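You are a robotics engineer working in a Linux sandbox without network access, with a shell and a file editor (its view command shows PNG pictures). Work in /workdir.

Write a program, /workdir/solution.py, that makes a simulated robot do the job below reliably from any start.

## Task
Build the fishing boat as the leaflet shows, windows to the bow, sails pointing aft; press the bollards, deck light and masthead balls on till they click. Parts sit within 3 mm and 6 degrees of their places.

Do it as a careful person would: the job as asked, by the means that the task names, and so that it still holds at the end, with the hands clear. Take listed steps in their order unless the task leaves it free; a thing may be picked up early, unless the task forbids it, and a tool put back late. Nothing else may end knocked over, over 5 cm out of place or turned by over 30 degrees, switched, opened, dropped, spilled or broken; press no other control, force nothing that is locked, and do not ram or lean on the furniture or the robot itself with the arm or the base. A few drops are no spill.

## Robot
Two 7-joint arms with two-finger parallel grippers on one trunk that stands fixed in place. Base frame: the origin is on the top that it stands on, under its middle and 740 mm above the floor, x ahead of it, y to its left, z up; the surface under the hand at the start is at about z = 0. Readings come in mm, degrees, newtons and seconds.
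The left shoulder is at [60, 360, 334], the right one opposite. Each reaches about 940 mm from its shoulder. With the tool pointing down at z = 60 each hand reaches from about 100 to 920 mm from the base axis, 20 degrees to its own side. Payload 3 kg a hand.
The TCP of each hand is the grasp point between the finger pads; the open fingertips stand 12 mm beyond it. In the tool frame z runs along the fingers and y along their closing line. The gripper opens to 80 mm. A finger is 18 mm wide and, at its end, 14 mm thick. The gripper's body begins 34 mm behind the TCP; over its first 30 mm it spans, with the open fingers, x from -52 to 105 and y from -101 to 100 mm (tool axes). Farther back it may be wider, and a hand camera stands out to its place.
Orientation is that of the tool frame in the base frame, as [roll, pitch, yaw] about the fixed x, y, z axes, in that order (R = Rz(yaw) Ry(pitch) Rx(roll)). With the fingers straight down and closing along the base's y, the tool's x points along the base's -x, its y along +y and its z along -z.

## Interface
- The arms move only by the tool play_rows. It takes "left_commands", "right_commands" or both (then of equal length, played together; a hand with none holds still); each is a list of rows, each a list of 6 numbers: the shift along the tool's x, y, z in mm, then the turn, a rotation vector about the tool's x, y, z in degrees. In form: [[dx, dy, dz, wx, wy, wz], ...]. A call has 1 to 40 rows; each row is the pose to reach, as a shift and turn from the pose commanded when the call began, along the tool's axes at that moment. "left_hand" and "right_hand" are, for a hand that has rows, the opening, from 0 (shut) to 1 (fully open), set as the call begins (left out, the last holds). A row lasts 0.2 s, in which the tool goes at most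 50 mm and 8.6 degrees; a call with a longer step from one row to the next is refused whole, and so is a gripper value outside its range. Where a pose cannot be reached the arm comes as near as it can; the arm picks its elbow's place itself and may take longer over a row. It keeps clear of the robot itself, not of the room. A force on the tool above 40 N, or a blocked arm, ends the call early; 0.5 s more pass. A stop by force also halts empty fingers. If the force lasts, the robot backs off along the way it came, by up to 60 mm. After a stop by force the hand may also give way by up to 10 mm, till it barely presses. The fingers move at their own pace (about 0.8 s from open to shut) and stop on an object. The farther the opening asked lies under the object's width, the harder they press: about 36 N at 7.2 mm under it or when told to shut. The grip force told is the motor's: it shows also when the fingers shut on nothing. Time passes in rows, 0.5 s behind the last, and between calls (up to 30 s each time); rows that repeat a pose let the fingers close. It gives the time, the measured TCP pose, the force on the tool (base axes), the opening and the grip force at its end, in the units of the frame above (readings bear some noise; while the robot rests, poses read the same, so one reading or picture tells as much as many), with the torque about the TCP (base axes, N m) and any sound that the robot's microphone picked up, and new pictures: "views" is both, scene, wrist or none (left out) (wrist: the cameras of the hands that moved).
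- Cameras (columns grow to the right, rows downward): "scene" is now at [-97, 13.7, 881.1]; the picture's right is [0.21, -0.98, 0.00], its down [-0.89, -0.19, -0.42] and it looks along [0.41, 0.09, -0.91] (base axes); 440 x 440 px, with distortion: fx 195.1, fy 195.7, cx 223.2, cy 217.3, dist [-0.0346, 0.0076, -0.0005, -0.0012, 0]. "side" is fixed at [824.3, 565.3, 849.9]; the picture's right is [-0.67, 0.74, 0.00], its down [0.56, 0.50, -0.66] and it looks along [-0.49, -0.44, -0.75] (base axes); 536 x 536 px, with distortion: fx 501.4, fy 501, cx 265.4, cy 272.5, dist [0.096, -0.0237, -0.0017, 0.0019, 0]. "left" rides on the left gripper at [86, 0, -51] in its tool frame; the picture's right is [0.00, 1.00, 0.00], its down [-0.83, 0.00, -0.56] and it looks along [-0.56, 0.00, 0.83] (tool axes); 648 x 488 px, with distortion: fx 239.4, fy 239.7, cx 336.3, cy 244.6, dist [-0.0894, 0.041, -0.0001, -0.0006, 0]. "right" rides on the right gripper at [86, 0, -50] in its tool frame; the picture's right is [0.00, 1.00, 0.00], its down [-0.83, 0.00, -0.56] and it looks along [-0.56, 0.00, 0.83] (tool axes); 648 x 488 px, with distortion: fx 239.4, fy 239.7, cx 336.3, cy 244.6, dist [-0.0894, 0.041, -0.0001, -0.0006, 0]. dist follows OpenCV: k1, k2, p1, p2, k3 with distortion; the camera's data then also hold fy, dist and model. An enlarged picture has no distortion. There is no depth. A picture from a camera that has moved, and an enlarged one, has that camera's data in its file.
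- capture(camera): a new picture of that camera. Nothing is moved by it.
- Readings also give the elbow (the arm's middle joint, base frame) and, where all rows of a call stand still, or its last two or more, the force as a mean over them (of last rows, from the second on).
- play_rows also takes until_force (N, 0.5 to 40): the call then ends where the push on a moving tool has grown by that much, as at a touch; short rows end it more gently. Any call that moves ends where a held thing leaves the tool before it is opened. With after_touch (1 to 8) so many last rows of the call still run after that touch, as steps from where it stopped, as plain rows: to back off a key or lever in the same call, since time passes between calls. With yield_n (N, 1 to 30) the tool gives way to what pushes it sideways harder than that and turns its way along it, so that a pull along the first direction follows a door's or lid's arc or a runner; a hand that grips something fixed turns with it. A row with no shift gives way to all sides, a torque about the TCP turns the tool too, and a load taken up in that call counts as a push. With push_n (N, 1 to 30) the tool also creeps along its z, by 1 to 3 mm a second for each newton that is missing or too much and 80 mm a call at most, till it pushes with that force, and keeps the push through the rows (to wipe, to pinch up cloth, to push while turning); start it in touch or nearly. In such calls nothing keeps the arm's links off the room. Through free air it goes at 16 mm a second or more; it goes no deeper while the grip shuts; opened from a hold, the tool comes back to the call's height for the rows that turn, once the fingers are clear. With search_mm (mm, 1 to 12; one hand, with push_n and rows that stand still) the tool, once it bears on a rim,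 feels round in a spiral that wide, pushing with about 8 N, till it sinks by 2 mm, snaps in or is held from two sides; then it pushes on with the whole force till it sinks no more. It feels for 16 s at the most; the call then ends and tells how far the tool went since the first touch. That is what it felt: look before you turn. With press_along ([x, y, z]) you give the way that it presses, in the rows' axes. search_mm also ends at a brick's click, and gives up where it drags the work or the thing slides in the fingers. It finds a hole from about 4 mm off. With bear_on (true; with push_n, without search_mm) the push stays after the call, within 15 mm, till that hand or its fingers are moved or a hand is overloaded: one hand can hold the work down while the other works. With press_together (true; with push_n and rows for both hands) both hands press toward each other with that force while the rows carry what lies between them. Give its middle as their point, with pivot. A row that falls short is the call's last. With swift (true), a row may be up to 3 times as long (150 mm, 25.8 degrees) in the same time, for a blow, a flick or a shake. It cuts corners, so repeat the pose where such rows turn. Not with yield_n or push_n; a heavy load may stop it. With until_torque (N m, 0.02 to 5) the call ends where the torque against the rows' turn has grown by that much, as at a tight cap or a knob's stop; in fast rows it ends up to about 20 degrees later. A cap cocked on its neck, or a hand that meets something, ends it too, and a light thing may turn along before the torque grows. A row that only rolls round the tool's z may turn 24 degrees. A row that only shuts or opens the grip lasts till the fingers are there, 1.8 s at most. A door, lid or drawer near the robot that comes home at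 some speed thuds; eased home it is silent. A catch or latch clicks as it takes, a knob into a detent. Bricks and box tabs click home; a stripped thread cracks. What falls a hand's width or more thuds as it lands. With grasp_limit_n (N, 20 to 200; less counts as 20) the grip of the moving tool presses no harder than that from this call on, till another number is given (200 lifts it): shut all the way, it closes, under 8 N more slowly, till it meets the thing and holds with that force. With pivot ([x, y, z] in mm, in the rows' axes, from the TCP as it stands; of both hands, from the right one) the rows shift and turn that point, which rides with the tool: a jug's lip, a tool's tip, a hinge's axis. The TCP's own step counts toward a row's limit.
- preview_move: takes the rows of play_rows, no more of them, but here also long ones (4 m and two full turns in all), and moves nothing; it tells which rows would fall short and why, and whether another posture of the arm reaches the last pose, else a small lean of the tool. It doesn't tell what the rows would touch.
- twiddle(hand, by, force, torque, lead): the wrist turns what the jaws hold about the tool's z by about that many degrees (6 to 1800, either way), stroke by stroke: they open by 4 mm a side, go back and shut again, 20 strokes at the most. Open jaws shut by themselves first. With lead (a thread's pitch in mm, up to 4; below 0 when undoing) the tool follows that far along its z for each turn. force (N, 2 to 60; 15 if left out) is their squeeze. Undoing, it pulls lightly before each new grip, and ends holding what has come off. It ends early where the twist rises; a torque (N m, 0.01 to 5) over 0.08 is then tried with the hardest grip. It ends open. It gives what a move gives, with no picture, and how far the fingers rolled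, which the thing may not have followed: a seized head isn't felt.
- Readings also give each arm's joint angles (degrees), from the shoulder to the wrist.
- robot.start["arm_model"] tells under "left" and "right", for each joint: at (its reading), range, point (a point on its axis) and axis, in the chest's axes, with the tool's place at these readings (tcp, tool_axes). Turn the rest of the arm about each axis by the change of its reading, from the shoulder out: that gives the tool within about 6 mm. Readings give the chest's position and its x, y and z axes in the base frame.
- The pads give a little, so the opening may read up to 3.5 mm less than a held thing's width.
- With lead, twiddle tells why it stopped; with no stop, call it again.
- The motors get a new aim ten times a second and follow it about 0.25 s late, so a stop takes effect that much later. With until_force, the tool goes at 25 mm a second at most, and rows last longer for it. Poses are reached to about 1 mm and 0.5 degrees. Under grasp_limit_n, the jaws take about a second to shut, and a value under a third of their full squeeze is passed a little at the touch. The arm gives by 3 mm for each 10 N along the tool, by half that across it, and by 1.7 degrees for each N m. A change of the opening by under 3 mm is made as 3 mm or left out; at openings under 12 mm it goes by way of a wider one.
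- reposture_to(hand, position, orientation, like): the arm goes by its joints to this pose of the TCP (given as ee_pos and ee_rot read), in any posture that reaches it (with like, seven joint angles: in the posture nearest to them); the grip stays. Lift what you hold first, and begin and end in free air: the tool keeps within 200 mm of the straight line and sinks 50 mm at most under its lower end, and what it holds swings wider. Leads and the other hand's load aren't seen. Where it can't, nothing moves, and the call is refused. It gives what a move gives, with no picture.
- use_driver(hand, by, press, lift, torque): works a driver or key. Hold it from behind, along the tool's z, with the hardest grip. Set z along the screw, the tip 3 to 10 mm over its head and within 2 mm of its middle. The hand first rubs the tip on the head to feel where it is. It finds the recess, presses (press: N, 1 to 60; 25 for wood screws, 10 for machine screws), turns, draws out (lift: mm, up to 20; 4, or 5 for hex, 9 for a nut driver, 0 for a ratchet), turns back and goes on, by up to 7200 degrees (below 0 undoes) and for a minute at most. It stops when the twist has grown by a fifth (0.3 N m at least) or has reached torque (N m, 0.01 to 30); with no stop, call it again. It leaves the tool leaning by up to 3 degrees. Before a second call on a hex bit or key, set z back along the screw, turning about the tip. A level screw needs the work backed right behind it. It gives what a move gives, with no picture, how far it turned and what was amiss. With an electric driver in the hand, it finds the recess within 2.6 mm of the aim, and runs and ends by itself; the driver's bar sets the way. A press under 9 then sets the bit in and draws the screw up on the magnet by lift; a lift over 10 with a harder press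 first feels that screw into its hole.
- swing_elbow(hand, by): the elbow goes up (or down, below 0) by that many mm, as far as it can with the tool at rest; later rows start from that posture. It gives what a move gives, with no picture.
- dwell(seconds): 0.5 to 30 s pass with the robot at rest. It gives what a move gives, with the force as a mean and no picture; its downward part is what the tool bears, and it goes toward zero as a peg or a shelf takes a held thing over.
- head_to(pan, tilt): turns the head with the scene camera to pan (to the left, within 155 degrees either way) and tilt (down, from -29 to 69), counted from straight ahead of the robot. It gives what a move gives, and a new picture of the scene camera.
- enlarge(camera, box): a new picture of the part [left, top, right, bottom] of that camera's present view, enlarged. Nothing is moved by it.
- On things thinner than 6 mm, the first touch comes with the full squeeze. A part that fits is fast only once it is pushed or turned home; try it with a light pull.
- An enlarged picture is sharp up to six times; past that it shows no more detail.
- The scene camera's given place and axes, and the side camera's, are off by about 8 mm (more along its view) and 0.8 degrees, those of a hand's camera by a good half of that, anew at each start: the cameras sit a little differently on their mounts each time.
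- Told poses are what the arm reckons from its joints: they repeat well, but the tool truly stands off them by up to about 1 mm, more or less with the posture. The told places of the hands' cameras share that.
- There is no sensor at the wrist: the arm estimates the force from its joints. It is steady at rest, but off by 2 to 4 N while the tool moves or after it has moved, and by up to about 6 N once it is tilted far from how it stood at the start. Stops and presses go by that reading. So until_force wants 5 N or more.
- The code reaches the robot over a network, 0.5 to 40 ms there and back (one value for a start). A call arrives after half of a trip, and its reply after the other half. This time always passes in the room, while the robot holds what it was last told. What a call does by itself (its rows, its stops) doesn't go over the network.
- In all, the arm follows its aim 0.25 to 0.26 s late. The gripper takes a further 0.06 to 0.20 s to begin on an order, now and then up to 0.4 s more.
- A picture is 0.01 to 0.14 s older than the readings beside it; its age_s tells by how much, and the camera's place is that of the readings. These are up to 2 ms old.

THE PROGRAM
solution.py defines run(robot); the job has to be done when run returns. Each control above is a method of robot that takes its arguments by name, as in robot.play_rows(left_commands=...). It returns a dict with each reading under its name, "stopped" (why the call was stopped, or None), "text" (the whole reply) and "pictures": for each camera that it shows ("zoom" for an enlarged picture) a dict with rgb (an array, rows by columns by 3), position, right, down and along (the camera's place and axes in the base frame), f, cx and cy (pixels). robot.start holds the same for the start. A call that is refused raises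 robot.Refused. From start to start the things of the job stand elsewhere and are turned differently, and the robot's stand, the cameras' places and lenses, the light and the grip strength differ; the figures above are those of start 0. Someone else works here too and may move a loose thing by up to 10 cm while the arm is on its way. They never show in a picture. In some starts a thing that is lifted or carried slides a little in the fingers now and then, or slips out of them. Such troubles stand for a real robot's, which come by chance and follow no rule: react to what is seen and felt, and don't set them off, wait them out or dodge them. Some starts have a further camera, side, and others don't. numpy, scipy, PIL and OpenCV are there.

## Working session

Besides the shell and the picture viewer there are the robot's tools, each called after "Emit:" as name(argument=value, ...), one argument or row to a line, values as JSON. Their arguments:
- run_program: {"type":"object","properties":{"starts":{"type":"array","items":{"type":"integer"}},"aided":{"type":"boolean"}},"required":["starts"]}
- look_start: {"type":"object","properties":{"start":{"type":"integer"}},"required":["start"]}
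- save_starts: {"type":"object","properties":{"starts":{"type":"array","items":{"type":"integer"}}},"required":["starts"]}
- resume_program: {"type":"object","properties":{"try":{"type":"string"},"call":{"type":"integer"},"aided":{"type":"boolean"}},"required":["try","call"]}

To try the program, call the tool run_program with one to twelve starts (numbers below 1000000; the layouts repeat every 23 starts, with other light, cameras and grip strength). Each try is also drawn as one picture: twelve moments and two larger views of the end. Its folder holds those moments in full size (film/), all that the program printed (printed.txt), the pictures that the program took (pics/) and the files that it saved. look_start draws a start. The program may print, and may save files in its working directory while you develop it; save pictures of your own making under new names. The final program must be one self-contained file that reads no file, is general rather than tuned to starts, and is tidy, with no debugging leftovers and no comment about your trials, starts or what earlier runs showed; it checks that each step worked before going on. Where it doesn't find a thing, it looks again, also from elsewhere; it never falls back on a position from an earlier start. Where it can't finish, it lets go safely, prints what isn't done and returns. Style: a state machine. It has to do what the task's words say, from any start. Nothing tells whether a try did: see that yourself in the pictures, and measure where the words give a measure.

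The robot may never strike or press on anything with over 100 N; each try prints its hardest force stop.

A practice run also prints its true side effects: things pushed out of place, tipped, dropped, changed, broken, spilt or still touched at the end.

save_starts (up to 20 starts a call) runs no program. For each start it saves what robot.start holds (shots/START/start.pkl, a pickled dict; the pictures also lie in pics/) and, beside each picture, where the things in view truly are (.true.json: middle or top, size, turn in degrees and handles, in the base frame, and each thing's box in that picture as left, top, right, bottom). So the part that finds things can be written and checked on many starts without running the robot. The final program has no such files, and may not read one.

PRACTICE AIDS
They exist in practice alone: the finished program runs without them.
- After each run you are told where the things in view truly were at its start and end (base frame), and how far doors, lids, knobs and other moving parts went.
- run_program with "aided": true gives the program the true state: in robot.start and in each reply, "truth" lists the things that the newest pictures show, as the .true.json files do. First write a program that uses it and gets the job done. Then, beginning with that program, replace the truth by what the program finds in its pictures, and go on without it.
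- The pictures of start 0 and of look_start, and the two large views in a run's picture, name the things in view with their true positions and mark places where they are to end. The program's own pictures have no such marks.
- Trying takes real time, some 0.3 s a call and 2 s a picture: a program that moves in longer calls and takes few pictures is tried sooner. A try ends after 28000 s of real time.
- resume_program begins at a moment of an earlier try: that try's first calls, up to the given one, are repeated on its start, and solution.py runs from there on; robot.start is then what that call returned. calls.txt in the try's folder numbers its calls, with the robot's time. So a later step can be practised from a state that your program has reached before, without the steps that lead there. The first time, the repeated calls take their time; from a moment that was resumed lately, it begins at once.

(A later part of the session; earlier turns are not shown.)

```bash
cd /workdir && sed -i '/W.arm_room(arm,qs\[:8\]/d; s/if n>=11: break/if n>=30: break/; s/for _ in range(400):/for _ in range(900):/' dev/probe.py && python3 build.py dev/probe.py
```

```text
(no output)
```

Emit:
run_program(
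  starts=[9],
  aided=true,
)

```text
start 9: the program ran to its end; ended at 254 s after 1062 calls; force stops 0; side effects: none; picture: runs/025_start9/film.png
truly, at the start (base frame, mm): boat hull middle [272.0, 96.0, 68.0], turned -88.0 degrees; deckhouse middle [323.0, -319.0, 13.0], turned 134.0 degrees; wheelhouse middle [41.0, -188.0, 16.0], turned -138.0 degrees; cabin roof middle [280.0, -149.0, 8.0], turned 18.0 degrees; red side lamp middle [514.0, 158.0, 9.0], turned -64.0 degrees; green side lamp middle [265.0, 398.0, 9.0], turned -100.0 degrees; smokestack middle [375.0, -156.0, 23.0], turned 108.0 degrees; teal fish load middle [465.0, -163.0, 12.0], turned 118.0 degrees; orange fish load middle [563.0, -292.0, 12.0], turned 23.0 degrees; winch drum middle [144.0, -209.0, 11.0], turned 142.0 degrees; mast middle [415.0, 346.0, 82.0], turned -88.0 degrees; orange sail middle [343.0, 379.0, 54.0], turned -88.0 degrees; mast middle [408.0, 496.0, 82.0], turned -88.0 degrees; white sail middle [339.0, 483.0, 48.0], turned -88.0 degrees; mast collar middle [171.0, 358.0, 8.0], turned -156.0 degrees; deck light middle [465.0, 156.0, 8.0], turned 172.0 degrees
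truly, at the end (base frame, mm): boat hull middle [272.0, 96.0, 68.0], turned -88.0 degrees; deckhouse middle [323.0, -319.0, 13.0], turned 134.0 degrees; wheelhouse middle [41.0, -188.0, 16.0], turned -138.0 degrees; cabin roof middle [280.0, -149.0, 8.0], turned 18.0 degrees; red side lamp middle [514.0, 158.0, 9.0], turned -64.0 degrees; green side lamp middle [265.0, 398.0, 9.0], turned -100.0 degrees; smokestack middle [375.0, -156.0, 23.0], turned 108.0 degrees; teal fish load middle [465.0, -163.0, 12.0], turned 118.0 degrees; orange fish load middle [563.0, -292.0, 12.0], turned 23.0 degrees; winch drum middle [144.0, -209.0, 11.0], turned 142.0 degrees; mast middle [415.0, 346.0, 82.0], turned -88.0 degrees; orange sail middle [343.0, 379.0, 54.0], turned -88.0 degrees; mast middle [408.0, 496.0, 82.0], turned -88.0 degrees; white sail middle [339.0, 483.0, 48.0], turned -88.0 degrees; mast collar middle [171.0, 358.0, 8.0], turned -156.0 degrees; deck light middle [465.0, 156.0, 8.0], turned 172.0 degrees
960
```

```bash
cd /workdir && cp runs/025_start9/probe.pkl dev/probe.pkl && python3 - <<'E'
import pickle,re,collections
D=pickle.load(open('dev/probe.pkl','rb'))
for d in D[:2]+D[300:301]: print(d['text'][:420],'\n')
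print(collections.Counter(tuple(sorted(set(re.findall(r': ([a-z][^;:()]*); short',d['text'])))) for d in D))
E
```

```text
right hand would fall short: row 30, 31, 32, 33, 34, 35, 36, 37, 38, 39, 40 (row 30: the arm would meet the robot's body; short by 4.0 mm and 0.0 degrees; no clear posture reaches the last pose from here; it does with the tool turned by [13.0, 7.0, 3.0] degrees about the base axes) 

right hand would fall short: row 25, 26, 27, 28, 29, 30, 31, 32, 33, 34, 35, 36, 37, 38, 39, 40 (row 25: the arm would meet the robot's body; short by 3.0 mm and 0.0 degrees; no clear posture reaches the last pose from here) 

left hand would fall short: row 2, 3, 4, 5, 6, 7, 8, 9, 10, 11, 12, 13, 14, 15, 16, 17, 18, 19, 20, 21, 22, 23, 24, 25, 26, 27, 28, 29, 30, 31, 32, 33, 34, 35, 36, 37, 38, 39, 40 (row 2: the arm would meet the other arm; short by 27.0 mm and 1.0 degrees; no clear posture reaches the last pose from here) 

Counter({("the arm would meet the robot's body",): 601, (): 194, ('the arm would meet the other arm',): 165})
```

```bash
cd /workdir && python3 build.py dev/tail.py dev/opt.py && cat > dev/t_probe.py <<'E'
import sys,glob,re; A=sys.argv[1:]; sys.argv=['x']; exec(open('/workdir/dev/replay.py').read().split("if __name__")[0])
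D=pickle.load(open('/workdir/dev/probe.pkl','rb')); st=with_pics('23_9',0,calls_of('23_9')[0][3]); W=World(st); arms={a.name:a for a in W.arms}
PR=[]
for d in D:
    m=re.search(r'\(row (\d+): the arm would meet (the robot|the other)[^;]*; short by ([\d.]+)',d['text'])
    a=arms[d['arm']]
    if m and int(m[1])<=9: continue
    if m:
        k=int(m[1])-1; u=unit(d['poses'][8][:3,3]-d['poses'][9][:3,3]); P=shifted(d['poses'][k],(float(m[3])-0.8)*u); why=m[2][4:]
    else: k=39; P=d['poses'][39]; why='free'
    q=a.follow(d['qs'][8+max(k-11,0)//4],P[None])[0]
    PR.append(dict(d,P=P,q=q,why=why,k=k,a=a))
def gaps(p):
    a=p['a']; S=a.opened(p['op']); S=S[S['link']>2]; c=a.centres(p['q'],S)[0]; col=p['col']
    return S,c,np.hypot(c[:,0]-col[0],c[:,1]-col[1])-S['radius']
if __name__=='__main__':
    import matplotlib
E
python3 -c "import matplotlib" ; cat >> dev/t_probe.py <<'E'
E
python3 - <<'E'
exec(open('/workdir/dev/t_probe.py').read().split("if __name__=='__main__':\n    import mat")[0])
import collections
G_=collections.defaultdict(list)
for p in PR:
    S,c,g=gaps(p); ok=c[:,2]<(330 if p['col'][2]>20 else 600); g=np.where(ok,g,999); k=(g-S['berth']).argmin(); s=S[k]
    name=f'L{s["link"]}' if s['link']<6 else 'finger' if s['jaw'] else 'cam' if s['at'][0]>30 else 'conn' if s['at'][0]<-30 else 'palmlow' if s['radius']==8 else 'palm' if s['at'][2]>-100 else 'flange'
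    G_[('pole' if p['col'][2]<20 else 'own' if (p['col'][1]>0)==(p['arm']=='left') else 'oth',p['why'],name)].append((g[k],c[k,2]))
for k,v in sorted(G_.items()):
    v=np.array(v); _print(k,len(v),'gap',np.percentile(v[:,0],[0,10,50,90,100]).round(),'z',np.percentile(v[:,1],[0,50,100]).round())
E
```

```text
('oth', 'free', 'cam') 10 gap [69. 69. 71. 74. 75.] z [163. 175. 197.]
('oth', 'free', 'conn') 1 gap [78. 78. 78. 78. 78.] z [177. 177. 177.]
('oth', 'free', 'flange') 1 gap [77. 77. 77. 77. 77.] z [237. 237. 237.]
('oth', 'free', 'palmlow') 3 gap [81. 81. 81. 81. 81.] z [170. 175. 178.]
('oth', 'other', 'L4') 36 gap [14. 22. 51. 87. 95.] z [201. 287. 323.]
('oth', 'other', 'L5') 9 gap [ 72.  76. 103. 120. 120.] z [256. 308. 323.]
('oth', 'other', 'cam') 3 gap [ 85.  87.  96. 104. 106.] z [154. 161. 183.]
('oth', 'other', 'conn') 10 gap [ 82.  94. 102. 113. 118.] z [ 81. 158. 184.]
('oth', 'other', 'flange') 4 gap [100. 101. 104. 120. 126.] z [137. 210. 232.]
('oth', 'other', 'palm') 1 gap [91. 91. 91. 91. 91.] z [213. 213. 213.]
('oth', 'other', 'palmlow') 5 gap [ 97.  99. 103. 104. 104.] z [ 80. 115. 148.]
('oth', 'robot', 'L4') 57 gap [ 23.  45.  77. 103. 107.] z [185. 241. 306.]
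('oth', 'robot', 'L5') 6 gap [ 81.  82. 103. 105. 105.] z [256. 260. 273.]
('oth', 'robot', 'cam') 84 gap [ 73.  82.  95. 101. 105.] z [ 61. 116. 214.]
('oth', 'robot', 'conn') 32 gap [ 86.  98. 103. 104. 108.] z [ 66.  84. 174.]
('oth', 'robot', 'finger') 8 gap [ 91.  94. 101. 104. 109.] z [11. 27. 32.]
('oth', 'robot', 'flange') 13 gap [ 94.  97. 104. 107. 108.] z [127. 156. 236.]
('oth', 'robot', 'palm') 4 gap [ 99. 101. 106. 118. 122.] z [ 83. 160. 188.]
('oth', 'robot', 'palmlow') 85 gap [ 89. 100. 103. 105. 121.] z [ 35.  74. 175.]
('pole', 'free', 'L4') 108 gap [-46. -38. -15.   7.  29.] z [209. 320. 484.]
('pole', 'free', 'L5') 30 gap [-18. -17.   1.  21.  36.] z [244. 299. 364.]
('pole', 'free', 'cam') 24 gap [ 7.  7.  8.  9. 11.] z [111. 141. 212.]
('pole', 'free', 'conn') 1 gap [18. 18. 18. 18. 18.] z [122. 122. 122.]
('pole', 'free', 'finger') 1 gap [22. 22. 22. 22. 22.] z [116. 116. 116.]
('pole', 'free', 'flange') 3 gap [18. 18. 19. 27. 29.] z [153. 157. 211.]
('pole', 'free', 'palm') 1 gap [23. 23. 23. 23. 23.] z [209. 209. 209.]
('pole', 'free', 'palmlow') 11 gap [18. 18. 30. 34. 39.] z [ 71. 117. 168.]
('pole', 'robot', 'L3') 1 gap [8. 8. 8. 8. 8.] z [487. 487. 487.]
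('pole', 'robot', 'L4') 188 gap [-54. -39. -16.  22.  54.] z [216. 274. 479.]
('pole', 'robot', 'L5') 25 gap [-31. -25.   9.  36.  42.] z [198. 249. 288.]
('pole', 'robot', 'cam') 23 gap [11. 18. 29. 42. 43.] z [ 65. 128. 191.]
('pole', 'robot', 'conn') 2 gap [29. 29. 29. 29. 29.] z [83. 85. 87.]
('pole', 'robot', 'finger') 9 gap [29. 30. 45. 53. 55.] z [ 20.  56. 104.]
('pole', 'robot', 'flange') 3 gap [27. 27. 29. 38. 40.] z [126. 126. 146.]
('pole', 'robot', 'palmlow') 17 gap [31. 31. 45. 52. 61.] z [42. 68. 86.]Traceback (most recent call last):
  File "<string>", line 1, in <module>
    import matplotlib
ModuleNotFoundError: No module named 'matplotlib'
```

```bash
cd /workdir && python3 - <<'E'
exec(open('/workdir/dev/t_probe.py').read().split("if __name__=='__main__':\n    import mat")[0])
import collections
_print(collections.Counter((p['arm'],p['col'][1],p['why']) for p in PR))
for nm,sel in(('base',lambda p:p['col'][2]>20),('pole',lambda p:p['col'][2]<20)):
    T={}
    for p in PR:
        if not sel(p): continue
        S,c,g=gaps(p); h=(S['link']==6)&~((S['at'][:,0]>30)); d=c-[*p['col'][:2],0]; th=np.degrees(np.arctan2(d[:,1],d[:,0]))*(-1 if p['col'][1]>0 else 1)
        if nm=='pole': th=abs(th)
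        for t,z,gg in zip(th[h],c[h,2],g[h]):
            k=(int(z//20),int((t+10)//20)); T[k]=min(T.get(k,999),gg)
    ths=range(-2,8); _print(nm,'   ',''.join('%5d'%(20*t) for t in ths))
    for z in range(12,-1,-1): _print('%4d   '%(20*z+10),''.join('%5d'%T[z,t] if (z,t) in T else '    .' for t in ths))
E
```

```text
Counter({('left', -360, 'robot'): 146, ('right', 360, 'robot'): 143, ('right', 0, 'robot'): 138, ('left', 0, 'robot'): 130, ('left', 0, 'free'): 92, ('right', 0, 'free'): 87, ('left', -360, 'other'): 36, ('right', 360, 'other'): 32, ('left', -360, 'free'): 8, ('right', 360, 'free'): 7})
base       -40  -20    0   20   40   60   80  100  120  140
 250        .  125  101   99   91  113  116  125    .    .
 230      109   93   92   97   77  106  115  125  126    .
 210      118  104   87  100   92   83  117  117  153    .
 190       98   96   84  100   91   81   89  109  101    .
 170       96   90   81   82   81   77   88  100   99    .
 150       98   93   92   91   92  100  102  102  123    .
 130      103  100   98   92   88   99   98   98  117    .
 110      110   98  100  100   98   98  101  102  112    .
  90      100   96   99   96  101   97   99   99  106  149
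  70       98   95   99   96  100   97  100   97  106  136
  50      116   98  101  100  104  101  101  100  113  134
  30      141  100   98   94   98  101  102  112  118  120
  10      140   97   96   90   95  101  103  109  120  125
pole       -40  -20    0   20   40   60   80  100  120  140
 250        .    .   18   16   16   15   40   62    .    .
 230        .    .   16   15   15   22   30   30   59    .
 210        .    .   18   17   19   23   21   24   36    .
 190        .    .   16   16   17   21   25   36   39    .
 170        .    .   14   15   15   18   24   34   41    .
 150        .    .   17   16   15   17   26   30   36   48
 130        .    .   15   14   14   16   22   26   34   35
 110        .    .   21   17   18   22   25   32   41    .
  90        .    .   29   28   20   29   32   30   38    .
  70        .    .   29   26   22   30   32   32   31   42
  50        .    .   39   31   38   39   40   43   48   62
  30        .    .   46   50   49   50   50   51   73   75
  10        .    .   45   42   45   42   44   45    .    .
```

```bash
cd /workdir && cat > dev/t_meet.py <<'E'
import sys,glob; A=sys.argv[1:]; sys.argv=['x']; exec(open('/workdir/dev/replay.py').read().split("if __name__")[0])
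def nm(s): return f'L{s["link"]}' if s['link']<6 else 'finger' if s['jaw'] else 'cam' if s['at'][0]>30 else 'conn' if s['at'][0]<-30 else 'palmlow' if s['radius']==8 else 'palm' if s['at'][2]>-100 else 'flange'
for run in A:
    C=calls_of(run); st=C[0][3]; arms={n:Arm(n,st) for n in('left','right')}; seen=set()
    for n,name,k,r in C[1:]:
        if name!='play_rows' or not isinstance(r,dict): continue
        h='left' if 'left_commands' in k else 'right'; a=arms[h]; o=arms['left' if h=='right' else 'right']
        S=a.opened(r[h+'_grip_width']); S=S[S['link']>2]; c=a.centres(np.array(r[h+'_joint angles']),S)[0]; out={}
        for cn,(x,y) in (('own',a.shoulder[:2]),('oth',o.shoulder[:2]),('pole',(0,0))):
            g=np.hypot(c[:,0]-x,c[:,1]-y)-S['radius']
            for s,gg,p in zip(S,g,c):
                if gg<(60 if cn=='pole' else 112) and p[2]<(500 if cn=='pole' else 300) and gg<out.get((cn,nm(s)),(999,))[0]: out[cn,nm(s)]=(gg,p[2],np.degrees(np.arctan2(p[1]-y,p[0]-x)))
        meet='would meet' in r['text']; key=(meet,*np.round(np.array(r[h+'_ee_pos'])/3))
        low=any(v[0]<104 and v[1]<150 for kk,v in out.items() if kk[0]!='pole')
        if (meet or low) and key not in seen:
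            seen.add(key); print(run,n,'MEET '+r['text'].split('would meet')[1][:12] if meet else 'ok',' '.join('%s.%s %.0f z%.0f a%.0f;'%(*kk,*v) for kk,v in out.items()))
E
python3 dev/t_meet.py 23_9 23_4 23_8 23_3 23_6 23_12 22_9 21_9 13_9 | cut -c1-220
```

```text
23_9 61 MEET  the robot's oth.conn 110 z158 a5; oth.finger 106 z89 a-15;
23_9 71 MEET  the robot's oth.conn 109 z157 a5; oth.finger 105 z89 a-15;
23_9 92 MEET  the robot's oth.conn 111 z167 a8; oth.finger 105 z98 a-10;
23_9 94 MEET  the robot's oth.conn 111 z166 a8; oth.finger 105 z97 a-10;
23_9 104 MEET  the robot's oth.conn 111 z154 a7; oth.finger 105 z85 a-12;
23_4 359 MEET  the robot's own.cam 104 z178 a-10; own.finger 105 z79 a13;
23_4 367 MEET  the robot's oth.cam 97 z195 a-20; oth.finger 103 z92 a-5;
23_4 368 ok oth.cam 97 z195 a-20; oth.finger 99 z91 a2;
23_4 371 ok oth.cam 94 z152 a-21; oth.finger 99 z49 a3;
23_4 373 ok oth.cam 93 z126 a-20; oth.finger 99 z23 a4;
23_4 374 MEET  the robot's oth.cam 93 z132 a-20; oth.finger 100 z29 a4;
23_4 378 MEET  the robot's oth.cam 104 z183 a-21; oth.finger 103 z80 a1;
23_4 393 MEET  the robot's own.cam 99 z196 a-22; own.finger 104 z93 a-2;
23_4 409 MEET  the robot's oth.palmlow 111 z136 a22; oth.conn 108 z157 a-17; oth.finger 104 z88 a3;
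23_4 425 MEET  the robot's oth.cam 99 z198 a-19; oth.finger 103 z94 a3;
23_4 446 MEET  the robot's oth.cam 99 z196 a-19; oth.finger 104 z91 a1;
23_4 457 MEET  the robot's oth.cam 106 z189 a-22; oth.finger 103 z85 a-1;
23_4 477 MEET  the robot's oth.cam 101 z203 a-22; oth.finger 103 z100 a0;
23_4 479 MEET  the robot's oth.cam 101 z202 a-22; oth.finger 103 z99 a0;
23_8 128 ok oth.flange 111 z215 a-35; oth.cam 103 z149 a11;
23_8 293 MEET  the robot's pole.palm 59 z153 a-78;
23_8 349 MEET  the robot's own.palmlow 112 z132 a123; pole.flange 60 z153 a-102; pole.palm 58 z149 a-81;
23_8 360 MEET  the robot's pole.flange 60 z152 a-102; pole.palm 57 z148 a-81;
23_8 385 MEET  the robot's own.palmlow 111 z134 a124; pole.palm 60 z151 a-80;
23_8 390 MEET  the robot's own.palmlow 110 z138 a124;
22_9 88 MEET  the robot's oth.conn 110 z133 a83; pole.L4 52 z223 a-22;
22_9 114 MEET  the robot's oth.conn 111 z127 a82;
21_9 479 ok own.cam 98 z193 a-7; own.finger 96 z89 a9;
```

```bash
cd /workdir && grep -n "^ *\[3[5-8][0-9]\]" runs/023_start4/log.txt | sed 's/^[0-9]*://; s/  */ /g; s/out of reach, approached as far as the arm can//' | grep -v "examine\|ringed\|track\|transfer: NONE\|== search\|== recover\|REFUSED" | cut -c1-200 | sed -n 1,50p
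```

```text
 [350] r rows3 [ 0.1 0.1 11.7 0. 0. 0. ] until_force=7 -> [233.0, 59.9, 133.3] F [-1.2, 0.7, 1.5] w 57.6 38.8 
[350] == let_go cabin roof t=425
 [351] r rows1 [0. 0. 0. 0. 0. 0.] right_hand=0.81 -> [233.0, 59.9, 133.3] F [-1.2, 0.8, 1.6] w 64.4 0.0 
 [352] r rows5 [ -0.4 -0.3 -50. 0. 0. 0. ] -> [232.9, 59.2, 183.9] F [0.4, -1.2, 0.2] w 64.4 0.1 
[352] == check cabin roof t=427
[353] measure_fitted: 1 cover 0.87 share 0.80 off [-0.21, -0.07, -0.03] [0.0, 0.0, 0.5] 0.2s
[353] == plan deck light t=427
[353] transfer: ASIDE deck light right cost 50.4 (pick 35.6 place 14.8) w16/80 grip [-7.3 0. -3.6][4, -25, 5, -13, 0, 10] tilt 141 slant 51/51 q [102. 43. -79. 170. 36. 69. -44.] -> [ 26. 23. 1. 130. 
[353] transfer: right cost 4.9 (pick 1.8 place 3.0) w16/28 grip [-5.6 0. 13. ] tilt 90 slant 0/90 q [ 25. -1. 0. 169. 0. 13. -5.] -> [ 38. 31. 5. 119. 58. 105. 26.] z 141 idle 0 0.2s
[353] == approach deck light t=427
[353] find: right 2 legs p1.0 to [102. 43. -79. 170. 36. 69. -44.] tcp [ 182. -403. 90.] 0.2s
 [359] r rows17 [ 29.2 -31.3 2.2 2.4 -4.5 6.3] until_force=15 -> [187.0, -374.4, 75.2] F [0.7, 1.3, 2.7] w 64.4 0.1 right hand : row 5 (row 5: the arm would meet the robot's body; short by 4.0 mm and 
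[359] creep: False q [ 89. 31. -69. 166. 27. 67. -37.] for [102. 43. -79. 170. 36. 69. -44.] 0.0s
[359] find: right NONE 5.0s
[359] BLOCKED no free way for the right arm
[359] == plan deck light t=435
[359] transfer: ASIDE deck light left cost 53.0 (pick 37.1 place 15.0) w16/80 grip [-7.3 0. -3.6][4, -25, 5, -13, 0, 10] tilt 141 slant 51/51 q [67. 68. 7. 53. 46. 73. 64.] -> [40. 61. 17. 66. 24. 89.
[359] transfer: left cost 4.6 (pick 1.2 place 2.5) w16/28 grip [-5.6 0. 13. ] tilt 90 slant 0/90 q [ 63. 37. 0. 104. -0. 40. 63.] -> [ 36. 31. 5. 118. 30. 117. 17.] z 141 idle 0 0.2s
[359] == approach deck light t=435
[359] find: right 1 legs p1.0 to [ 0. -45. 0. 105. 0. 120. -45.] tcp [ 274. -360. 672.] 0.0s
[361] find: left 1 legs p1.0 to [67. 68. 7. 53. 46. 73. 64.] tcp [ 182. -403. 90.] 0.0s
 [365] l rows13 [ -1.6 -23. 130.2 -0.6 5.8 -11.1] until_force=15 -> [271.3, -373.0, 186.4] F [-1.1, 1.9, -2.1] w 53.2 0.1 
[365] creep: True q [57. 57. 11. 59. 38. 77. 54.] for [60. 56. 6. 59. 41. 78. 53.] 0.0s
 [367] l rows14 [ -5.8 -1.1 134. -2. 4.2 -11.9] until_force=15 -> [184.6, -403.0, 93.2] F [-2.1, 3.2, -1.8] w 53.2 0.0 left hand : row 14 (row 14: the arm would meet the robot's body; short by 4.0 mm 
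[367] creep: True q [64. 68. 13. 54. 40. 71. 65.] for [67. 68. 7. 53. 46. 73. 64.] 0.0s
 [368] l rows1 [0. 0. 0. 0. 0. 0.] left_hand=1.0 -> [184.5, -403.0, 93.2] F [-1.7, 3.1, -2.2] w 80.0 0.1 
[370] find_again: (173.91 -378.88 8.00 | yaw -155.0 lean 90.0) 0.2s
[370] == take deck light t=464
 [371] l rows4 [-30.9 1.1 29.7 -3.7 0.2 2.4] until_force=10 -> [181.6, -403.1, 50.4] F [-1.6, 1.5, -2.0] w 80.0 0.1 
[372] triangulate: 2 (173.99 -379.07 8.05 | yaw -153.5 lean 90.0) [-30.68, 24.59, 29.65]
 [373] l rows8 [-27.2 -0.1 22.3 0. 0. 0.3] until_force=10 -> [180.8, -401.0, 23.9] F [-1.7, 2.0, -1.4] w 80.0 0.0 left hand : row 7 (row 7: the arm is stretched; short by 5.0 mm and 0.0 degrees)
[373] BLOCKED the fingers didn't get round the part
 [374] l rows6 [ 53.3 0.1 -44.1 0. 0. 0. ] -> [181.2, -400.9, 30.9] F [-1.5, 2.4, -2.1] w 80.0 0.1 left hand : row 1 (row 1: the arm would meet the robot's body; short by 4.0 mm and 0.0 degrees)
[374] == plan deck light t=469
[374] transfer: ASIDE deck light left cost 45.7 (pick 30.7 place 15.0) w16/80 grip [-7.5 0. -3.3][3, -27, 4, -9, 0, 7] tilt 141 slant 51/51 q [51. 74. 38. 55. 15. 66. 74.] -> [33. 63. 28. 66. 14. 87. 
[374] transfer: left cost 3.5 (pick 1.0 place 2.5) w16/28 grip [-5.6 0. 13. ] tilt 90 slant 0/90 q [ 63. 37. 0. 104. -0. 40. 63.] -> [ 36. 31. 5. 118. 30. 117. 17.] z 141 idle 0 0.2s
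[374] == approach deck light t=469
[374] find: left 1 legs p1.0 to [51. 74. 38. 55. 15. 66. 74.] tcp [ 183. -404. 90.] 0.0s
 [378] l rows13 [30.8 6.2 -9.7 0.7 -0.6 1. ] until_force=15 -> [189.3, -404.4, 79.4] F [-1.5, 2.6, -1.6] w 80.0 0.0 left hand : row 10 (row 10: the arm would meet the robot's body; short by 4.0 mm and
[378] creep: False q [55. 74. 31. 51. 22. 69. 71.] for [51. 74. 38. 55. 15. 66. 74.] 0.0s
[378] find: left 1 legs p1.0 to [51. 74. 38. 55. 15. 66. 74.] tcp [ 183. -404. 90.] 0.0s
 [380] l rows7 [11.2 2.4 -2.4 0.3 -0.4 0.6] until_force=15 -> [189.3, -404.4, 79.3] F [-1.4, 2.6, -1.5] w 80.0 0.1 left hand : row 3 (row 3: the arm would meet the robot's body; short by 4.0 mm and 0.
[380] creep: False q [55. 74. 31. 51. 22. 69. 71.] for [51. 74. 38. 55. 15. 66. 74.] 0.0s
[380] find: left 1 legs p1.0 to [51. 74. 38. 55. 15. 66. 74.] tcp [ 183. -404. 90.] 0.0s
 [382] l rows7 [12.1 2. -3.2 0.4 -0.4 0.6] until_force=15 -> [189.3, -404.4, 79.3] F [-1.4, 2.6, -1.5] w 80.0 0.1 left hand : row 3 (row 3: the arm would meet the robot's body; short by 4.0 mm and 0.0
[382] creep: False q [55. 74. 31. 51. 22. 69. 71.] for [51. 74. 38. 55. 15. 66. 74.] 0.0s
[382] find: left 1 legs p1.0 to [51. 74. 38. 55. 15. 66. 74.] tcp [ 183. -404. 90.] 0.0s
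 [384] l rows7 [12.1 2. -3.2 0.4 -0.4 0.6] until_force=15 -> [189.3, -404.4, 79.3] F [-1.4, 2.6, -1.6] w 80.0 0.0 left hand : row 3 (row 3: the arm would meet the robot's body; short by 4.0 mm and 0.0
[384] creep: False q [55. 74. 31. 51. 22. 69. 71.] for [51. 74. 38. 55. 15. 66. 74.] 0.0s
[384] BLOCKED no free way for the left arm
```

```bash
cd /workdir && python3 - <<'E'
import sys; sys.path.insert(0,'dev'); from ed import *
sub('src/e_arm.py','radius, 1, 28, jaw)','radius, 1, 35, jaw)')
sub('src/f_world.py','''        self.columns = [(0, 0, 8, 600), *((*arm.shoulder[:2], 70, 240) for arm in self.arms)]    # x, y, radius, top
''','''        # What the robot takes for its own body, as upright columns: x, y, radius, top.
        self.columns = [(0, 0, 8, 600), *((arm.shoulder[0] - back, arm.shoulder[1], radius, top) for arm in self.arms
                                          for back, radius, top in ((0, 72.5, 135), (45, 72.5, 125), (0, 55, 240)))]
''')
E
(timeout 570 python3 dev/p2.py 23_9 23_3 23_6 23_12 > /tmp/a.txt 2>&1 &  timeout 570 python3 dev/p2.py 23_4 23_8 23_7 23_14 > /tmp/b.txt 2>&1; wait); cut -c1-190 /tmp/a.txt /tmp/b.txt
```

```text
23_9 mast collar    NONE 1.6s 
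23_9 total 62s
23_3 winch drum     left cost 2.4 (pick 2.1 place 0.2) w22/34 grip [-0.  0. 17.] tilt 0 slant 0/0 28.4s 1 1 1 0.0s
23_3 deckhouse      ASIDE deckhouse left cost 17.9 (pick 15.3 place 1.7) w54/78 grip [47.7  0.  24.8][0, -1, 0, -15, 0, 25] tilt 28 slant 28/28 10.0s 1 1 1 0.1s
23_3 deck light     ASIDE deck light right cost 29.0 (pick 15.6 place 12.7) w20/53 grip [-6.8  7.  10. ][0, -10, 0, 0, 0, 0] tilt 90 slant 14/14 7.4s 1 3 3 1.8s
23_3 green side lam NONE 1.6s 
23_3 white sail     left cost 15.5 (pick 7.9 place 6.9) w16/28 grip [ 1.  -0.  69.9] tilt 15 slant 15/15 0.7s 1 3 NOROUTE 12.1s
23_3 total 103s
23_6 winch drum     right cost 6.0 (pick 4.6 place 1.0) w22/34 grip [ 0. -0. 17.] tilt 0 slant 0/0 39.9s 1 1 1 0.1s
23_6 deck light     ASIDE deck light left cost 19.7 (pick 6.6 place 12.0) w16/28 grip [-7.7 -0.   5.8][0, 0, 0, 1, 0, 0] tilt 118 slant 28/28 10.1s 1 1 1 0.1s
23_6 aft masthead b ASIDE fore masthead ball right cost 14.5 (pick 13.9 place 0.6) w15/40 grip [-0.   0.  15.4][0, 7, 0, 0, 0, 0] tilt 34 slant 34/34 4.5s 1 3 4 1.1s
23_6 total 74s
23_12 teal fish load ASIDE teal fish load left cost 10.4 (pick 9.1 place 1.3) w32/49 grip [ -0.  -12.6  23.2][0, 2, 0, -1, 0, -3] tilt 18 slant 18/18 6.7s 1 1 2 0.1s
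23_12 deck light     ASIDE deck light right cost 27.2 (pick 13.7 place 12.7) w20/33 grip [-8.3  0.4 10. ][0, 0, 0, -1, 0, -2] tilt 90 slant 42/42 4.2s 1 1 1 0.1s
23_12 total 59s
23_4 teal fish load right cost 20.8 (pick 14.0 place 6.8) w44/56 grip [-9.  -0.  22.9] tilt 15 slant 15/15 10.3s 1 2 1 0.2s
23_4 deck light     NONE 0.8s 
23_4 total 66s
23_8 winch drum     left cost 3.2 (pick 2.7 place 0.5) w22/34 grip [-0. -0. 17.] tilt 0 slant 0/0 44.2s 1 2 2 0.4s
23_8 starboard boll ASIDE port bollard right cost 8.3 (pick 7.8 place 0.6) w15/30 grip [-0.6  0.  15.4][0, 1, 0, 3, 0, 0] tilt 6 slant 7/6 3.2s 1 3 2 0.7s
23_8 teal fish load ASIDE teal fish load right cost 7.6 (pick 6.5 place 1.1) w32/45 grip [-0.   4.2 25.6][0, 0, 0, -1, 0, 1] tilt 6 slant 6/6 4.6s 1 2 2 0.5s
23_8 wheelhouse     ASIDE wheelhouse left cost 11.9 (pick 10.4 place 0.7) w40/54 grip [ 0.  -7.6 26.9][0, 1, 0, 0, 0, 0] tilt 27 slant 27/27 13.5s 1 2 2 0.7s
23_8 mast collar    ASIDE mast collar left cost 23.3 (pick 19.5 place 3.8) w19/45 grip [ 6.7  0.  15.1][0, 6, 0, 4, 0, -3] tilt 49 slant 49/49 5.1s 1 4 6 2.3s
23_8 total 91s
23_7 winch drum     left cost 4.8 (pick 4.1 place 0.7) w22/34 grip [ 0. -0. 17.] tilt 0 slant 0/0 29.4s 1 1 2 0.3s
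23_7 deck light     ASIDE deck light left cost 17.4 (pick 5.7 place 11.7) w20/33 grip [-6.3 -2.6 10. ][0, 0, 0, 1, 0, 0] tilt 90 slant 1/0 4.7s 1 1 1 0.0s
23_7 green side lam ASIDE green side lamp right cost 20.0 (pick 15.0 place 4.0) w13/39 grip [-4.  -0.  15.9][0, -7, 0, 0, 0, 3] tilt 26 slant 26/26 2.9s 1 2 3 0.8s
23_7 orange sail    NONE 0.0s 
23_7 total 52s
23_14 winch drum     right cost 4.0 (pick 2.0 place 0.6) w22/34 grip [ 0.  0. 17.] tilt 0 slant 0/0 28.1s 1 1 1 0.1s
23_14 wheelhouse     ASIDE wheelhouse left cost 7.0 (pick 6.5 place 0.5) w40/58 grip [-0.  -2.5 27.6][0, -3, 0, -2, 0, -1] tilt 16 slant 16/16 8.9s 1 1 2 0.3s
23_14 deck light     ASIDE deck light right cost 16.9 (pick 5.4 place 11.5) w20/34 grip [-6.  -2.8 10. ][0, 1, 0, -1, 0, 0] tilt 90 slant 1/0 4.9s 1 2 1 0.1s
23_14 total 58s
```

```bash
cd /workdir && cat > dev/t_touch.py <<'E'
exec(open('/workdir/dev/p2.py').read().split("if __name__=='__main__':\n    only")[0])
rng=np.random.default_rng(0)
def touches(b,part,n=60000):
    W=b.world; top=carry(part.pose,part.shape.corners)[:,2].max(); mid=carry(part.pose,part.shape.middle)
    o=np.c_[rng.uniform(0,360,n),rng.uniform(-35,65,n),rng.uniform(-30,30,n),rng.choice([0,80,80,80],n),rng.uniform(-2,2,(n,2))]
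    R=Rotation.from_euler('z',o[:,:1],degrees=True).as_matrix()@FINGERS_DOWN@Rotation.from_euler('YX',o[:,1:3],degrees=True).as_matrix()
    pts=np.concatenate([FINGER.corners+[0,0,0]])[None]+np.outer(o[:,3]/2,[0,1,0])[:,None]
    w=np.einsum('nij,nkj->nki',R,pts); low=w[np.arange(n),w[...,2].argmin(1)]
    P=np.tile(np.eye(4),(n,1,1)); P[:,:3,:3]=R; P[:,:3,3]=np.c_[mid[:2]+o[:,4:],np.full(n,top)]-low
    room=b.planner.hand_room(P,40,o[:,3],[part]); ok=room>-LEEWAY
    return o[ok],P[ok],room[ok]
for run,name in (('23_9','mast collar'),('23_3','green side lamp'),('23_4','deck light')):
    b=load(run); W=b.world; step=next(s for s in STEPS if s.name==name); part=W.parts[step]
    for when in ('now','turn'):
        with (b.planner.ahead(b.todo,step) if when=='turn' else contextlib.nullcontext()):
            o,P,room=touches(b,part); _print(run,when,len(o),'hand poses')
            for arm in W.arms:
                best=None
                for idle in b.planner.idles(arm):
                    for k in range(0,min(len(o),1200),300):
                        r=b.planner.reach(arm,P[k:k+300],crowding(room[k:k+300])+abs(o[k:k+300,2])/10,40,[part],idle)
                        if r and (not best or r.cost<best[0].cost): best=(r,o[k+r.index],room[k+r.index],idle[0])
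                _print('    ',arm.name,best and ('cost %.1f'%best[0].cost,best[1].round(),'room %.1f'%best[2],best[0].posture.round(),best[3]))
E
timeout 560 python3 dev/t_touch.py
```

```text
23_9 now 10 hand poses
     right None
     left ('cost 22.6', array([35., 60.,  9.,  0., -1.,  1.]), 'room -2.1', array([-19.,  11.,  -4., 167.,  24.,  62.,  -5.]), np.float64(0.0))
23_9 turn 18 hand poses
     right None
     left ('cost 19.9', array([17., 56., 29., 80.,  1., -0.]), 'room -1.7', array([-12.,   8.,  -6., 167.,  33.,  65., -16.]), np.float64(0.0))
23_3 now 0 hand poses
     right None
     left None
23_3 turn 0 hand poses
     right None
     left None
23_4 now 0 hand poses
     right None
     left None
23_4 turn 1 hand poses
     right ('cost 19.9', array([21., 65., 18., 80.,  2., -2.]), 'room -2.4', array([  5.,  15.,   3., 162., -32.,  69.,   7.]), np.float64(0.0))
     left ('cost 20.3', array([21., 65., 18., 80.,  2., -2.]), 'room -2.4', array([56., 66., 22., 70., 65., 49., 48.]), np.float64(0.0))
```

```bash
cd /workdir && python3 - <<'E'
import cv2,numpy as np
ims=[]
for s,box in ((3,(10,130,190,310)),(9,(10,130,190,310)),(4,(260,130,440,310))):
    import glob
    f=f'shots/{s}/pics/000_side.png'
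    im=cv2.imread(f if glob.glob(f) else f'shots/{s}/pics/000_scene.png'); print(s,im.shape)
    ims.append(cv2.resize(im,(560,560)))
cv2.imwrite('v/a.png',np.hstack(ims))
E
cat > dev/t_plan2d.py <<'E'
exec(open('/workdir/dev/p2.py').read().split("if __name__=='__main__':\n    only")[0])
ims=[]
for run in A:
    b=load(run); W=b.world; im=np.full((420,640,3),255,np.uint8)
    f=lambda p:np.c_[320-p[:,1]*.5,370-p[:,0]*.5].astype(np.int32)
    for t in W.things([W.head]):
        for s in t.shape.solids: cv2.polylines(im,[cv2.convexHull(f(carry(t.pose,s.reshape(-1,3))))],True,(200,0,0) if t in W.parts.values() else (0,0,0))
    for x,y,r,top in W.columns: cv2.circle(im,tuple(f(np.array([[x,y]]))[0].tolist()),int((r+32.5)/2),(0,0,255))
    cv2.polylines(im,[f(grid(W.table[:,0],W.table[:,1])[[0,1,3,2]])],True,(0,160,0)); cv2.putText(im,run,(5,15),0,.5,0); ims.append(im)
while len(ims)%3: ims.append(im*0)
cv2.imwrite('/workdir/v/a.png',np.vstack([np.hstack(ims[i:i+3]) for i in range(0,len(ims),3)]))
E
python3 dev/t_plan2d.py 23_3 23_9 23_4 23_7 23_8 23_6
```

```text
3 (536, 536, 3)
9 (536, 536, 3)
4 (536, 536, 3)
```

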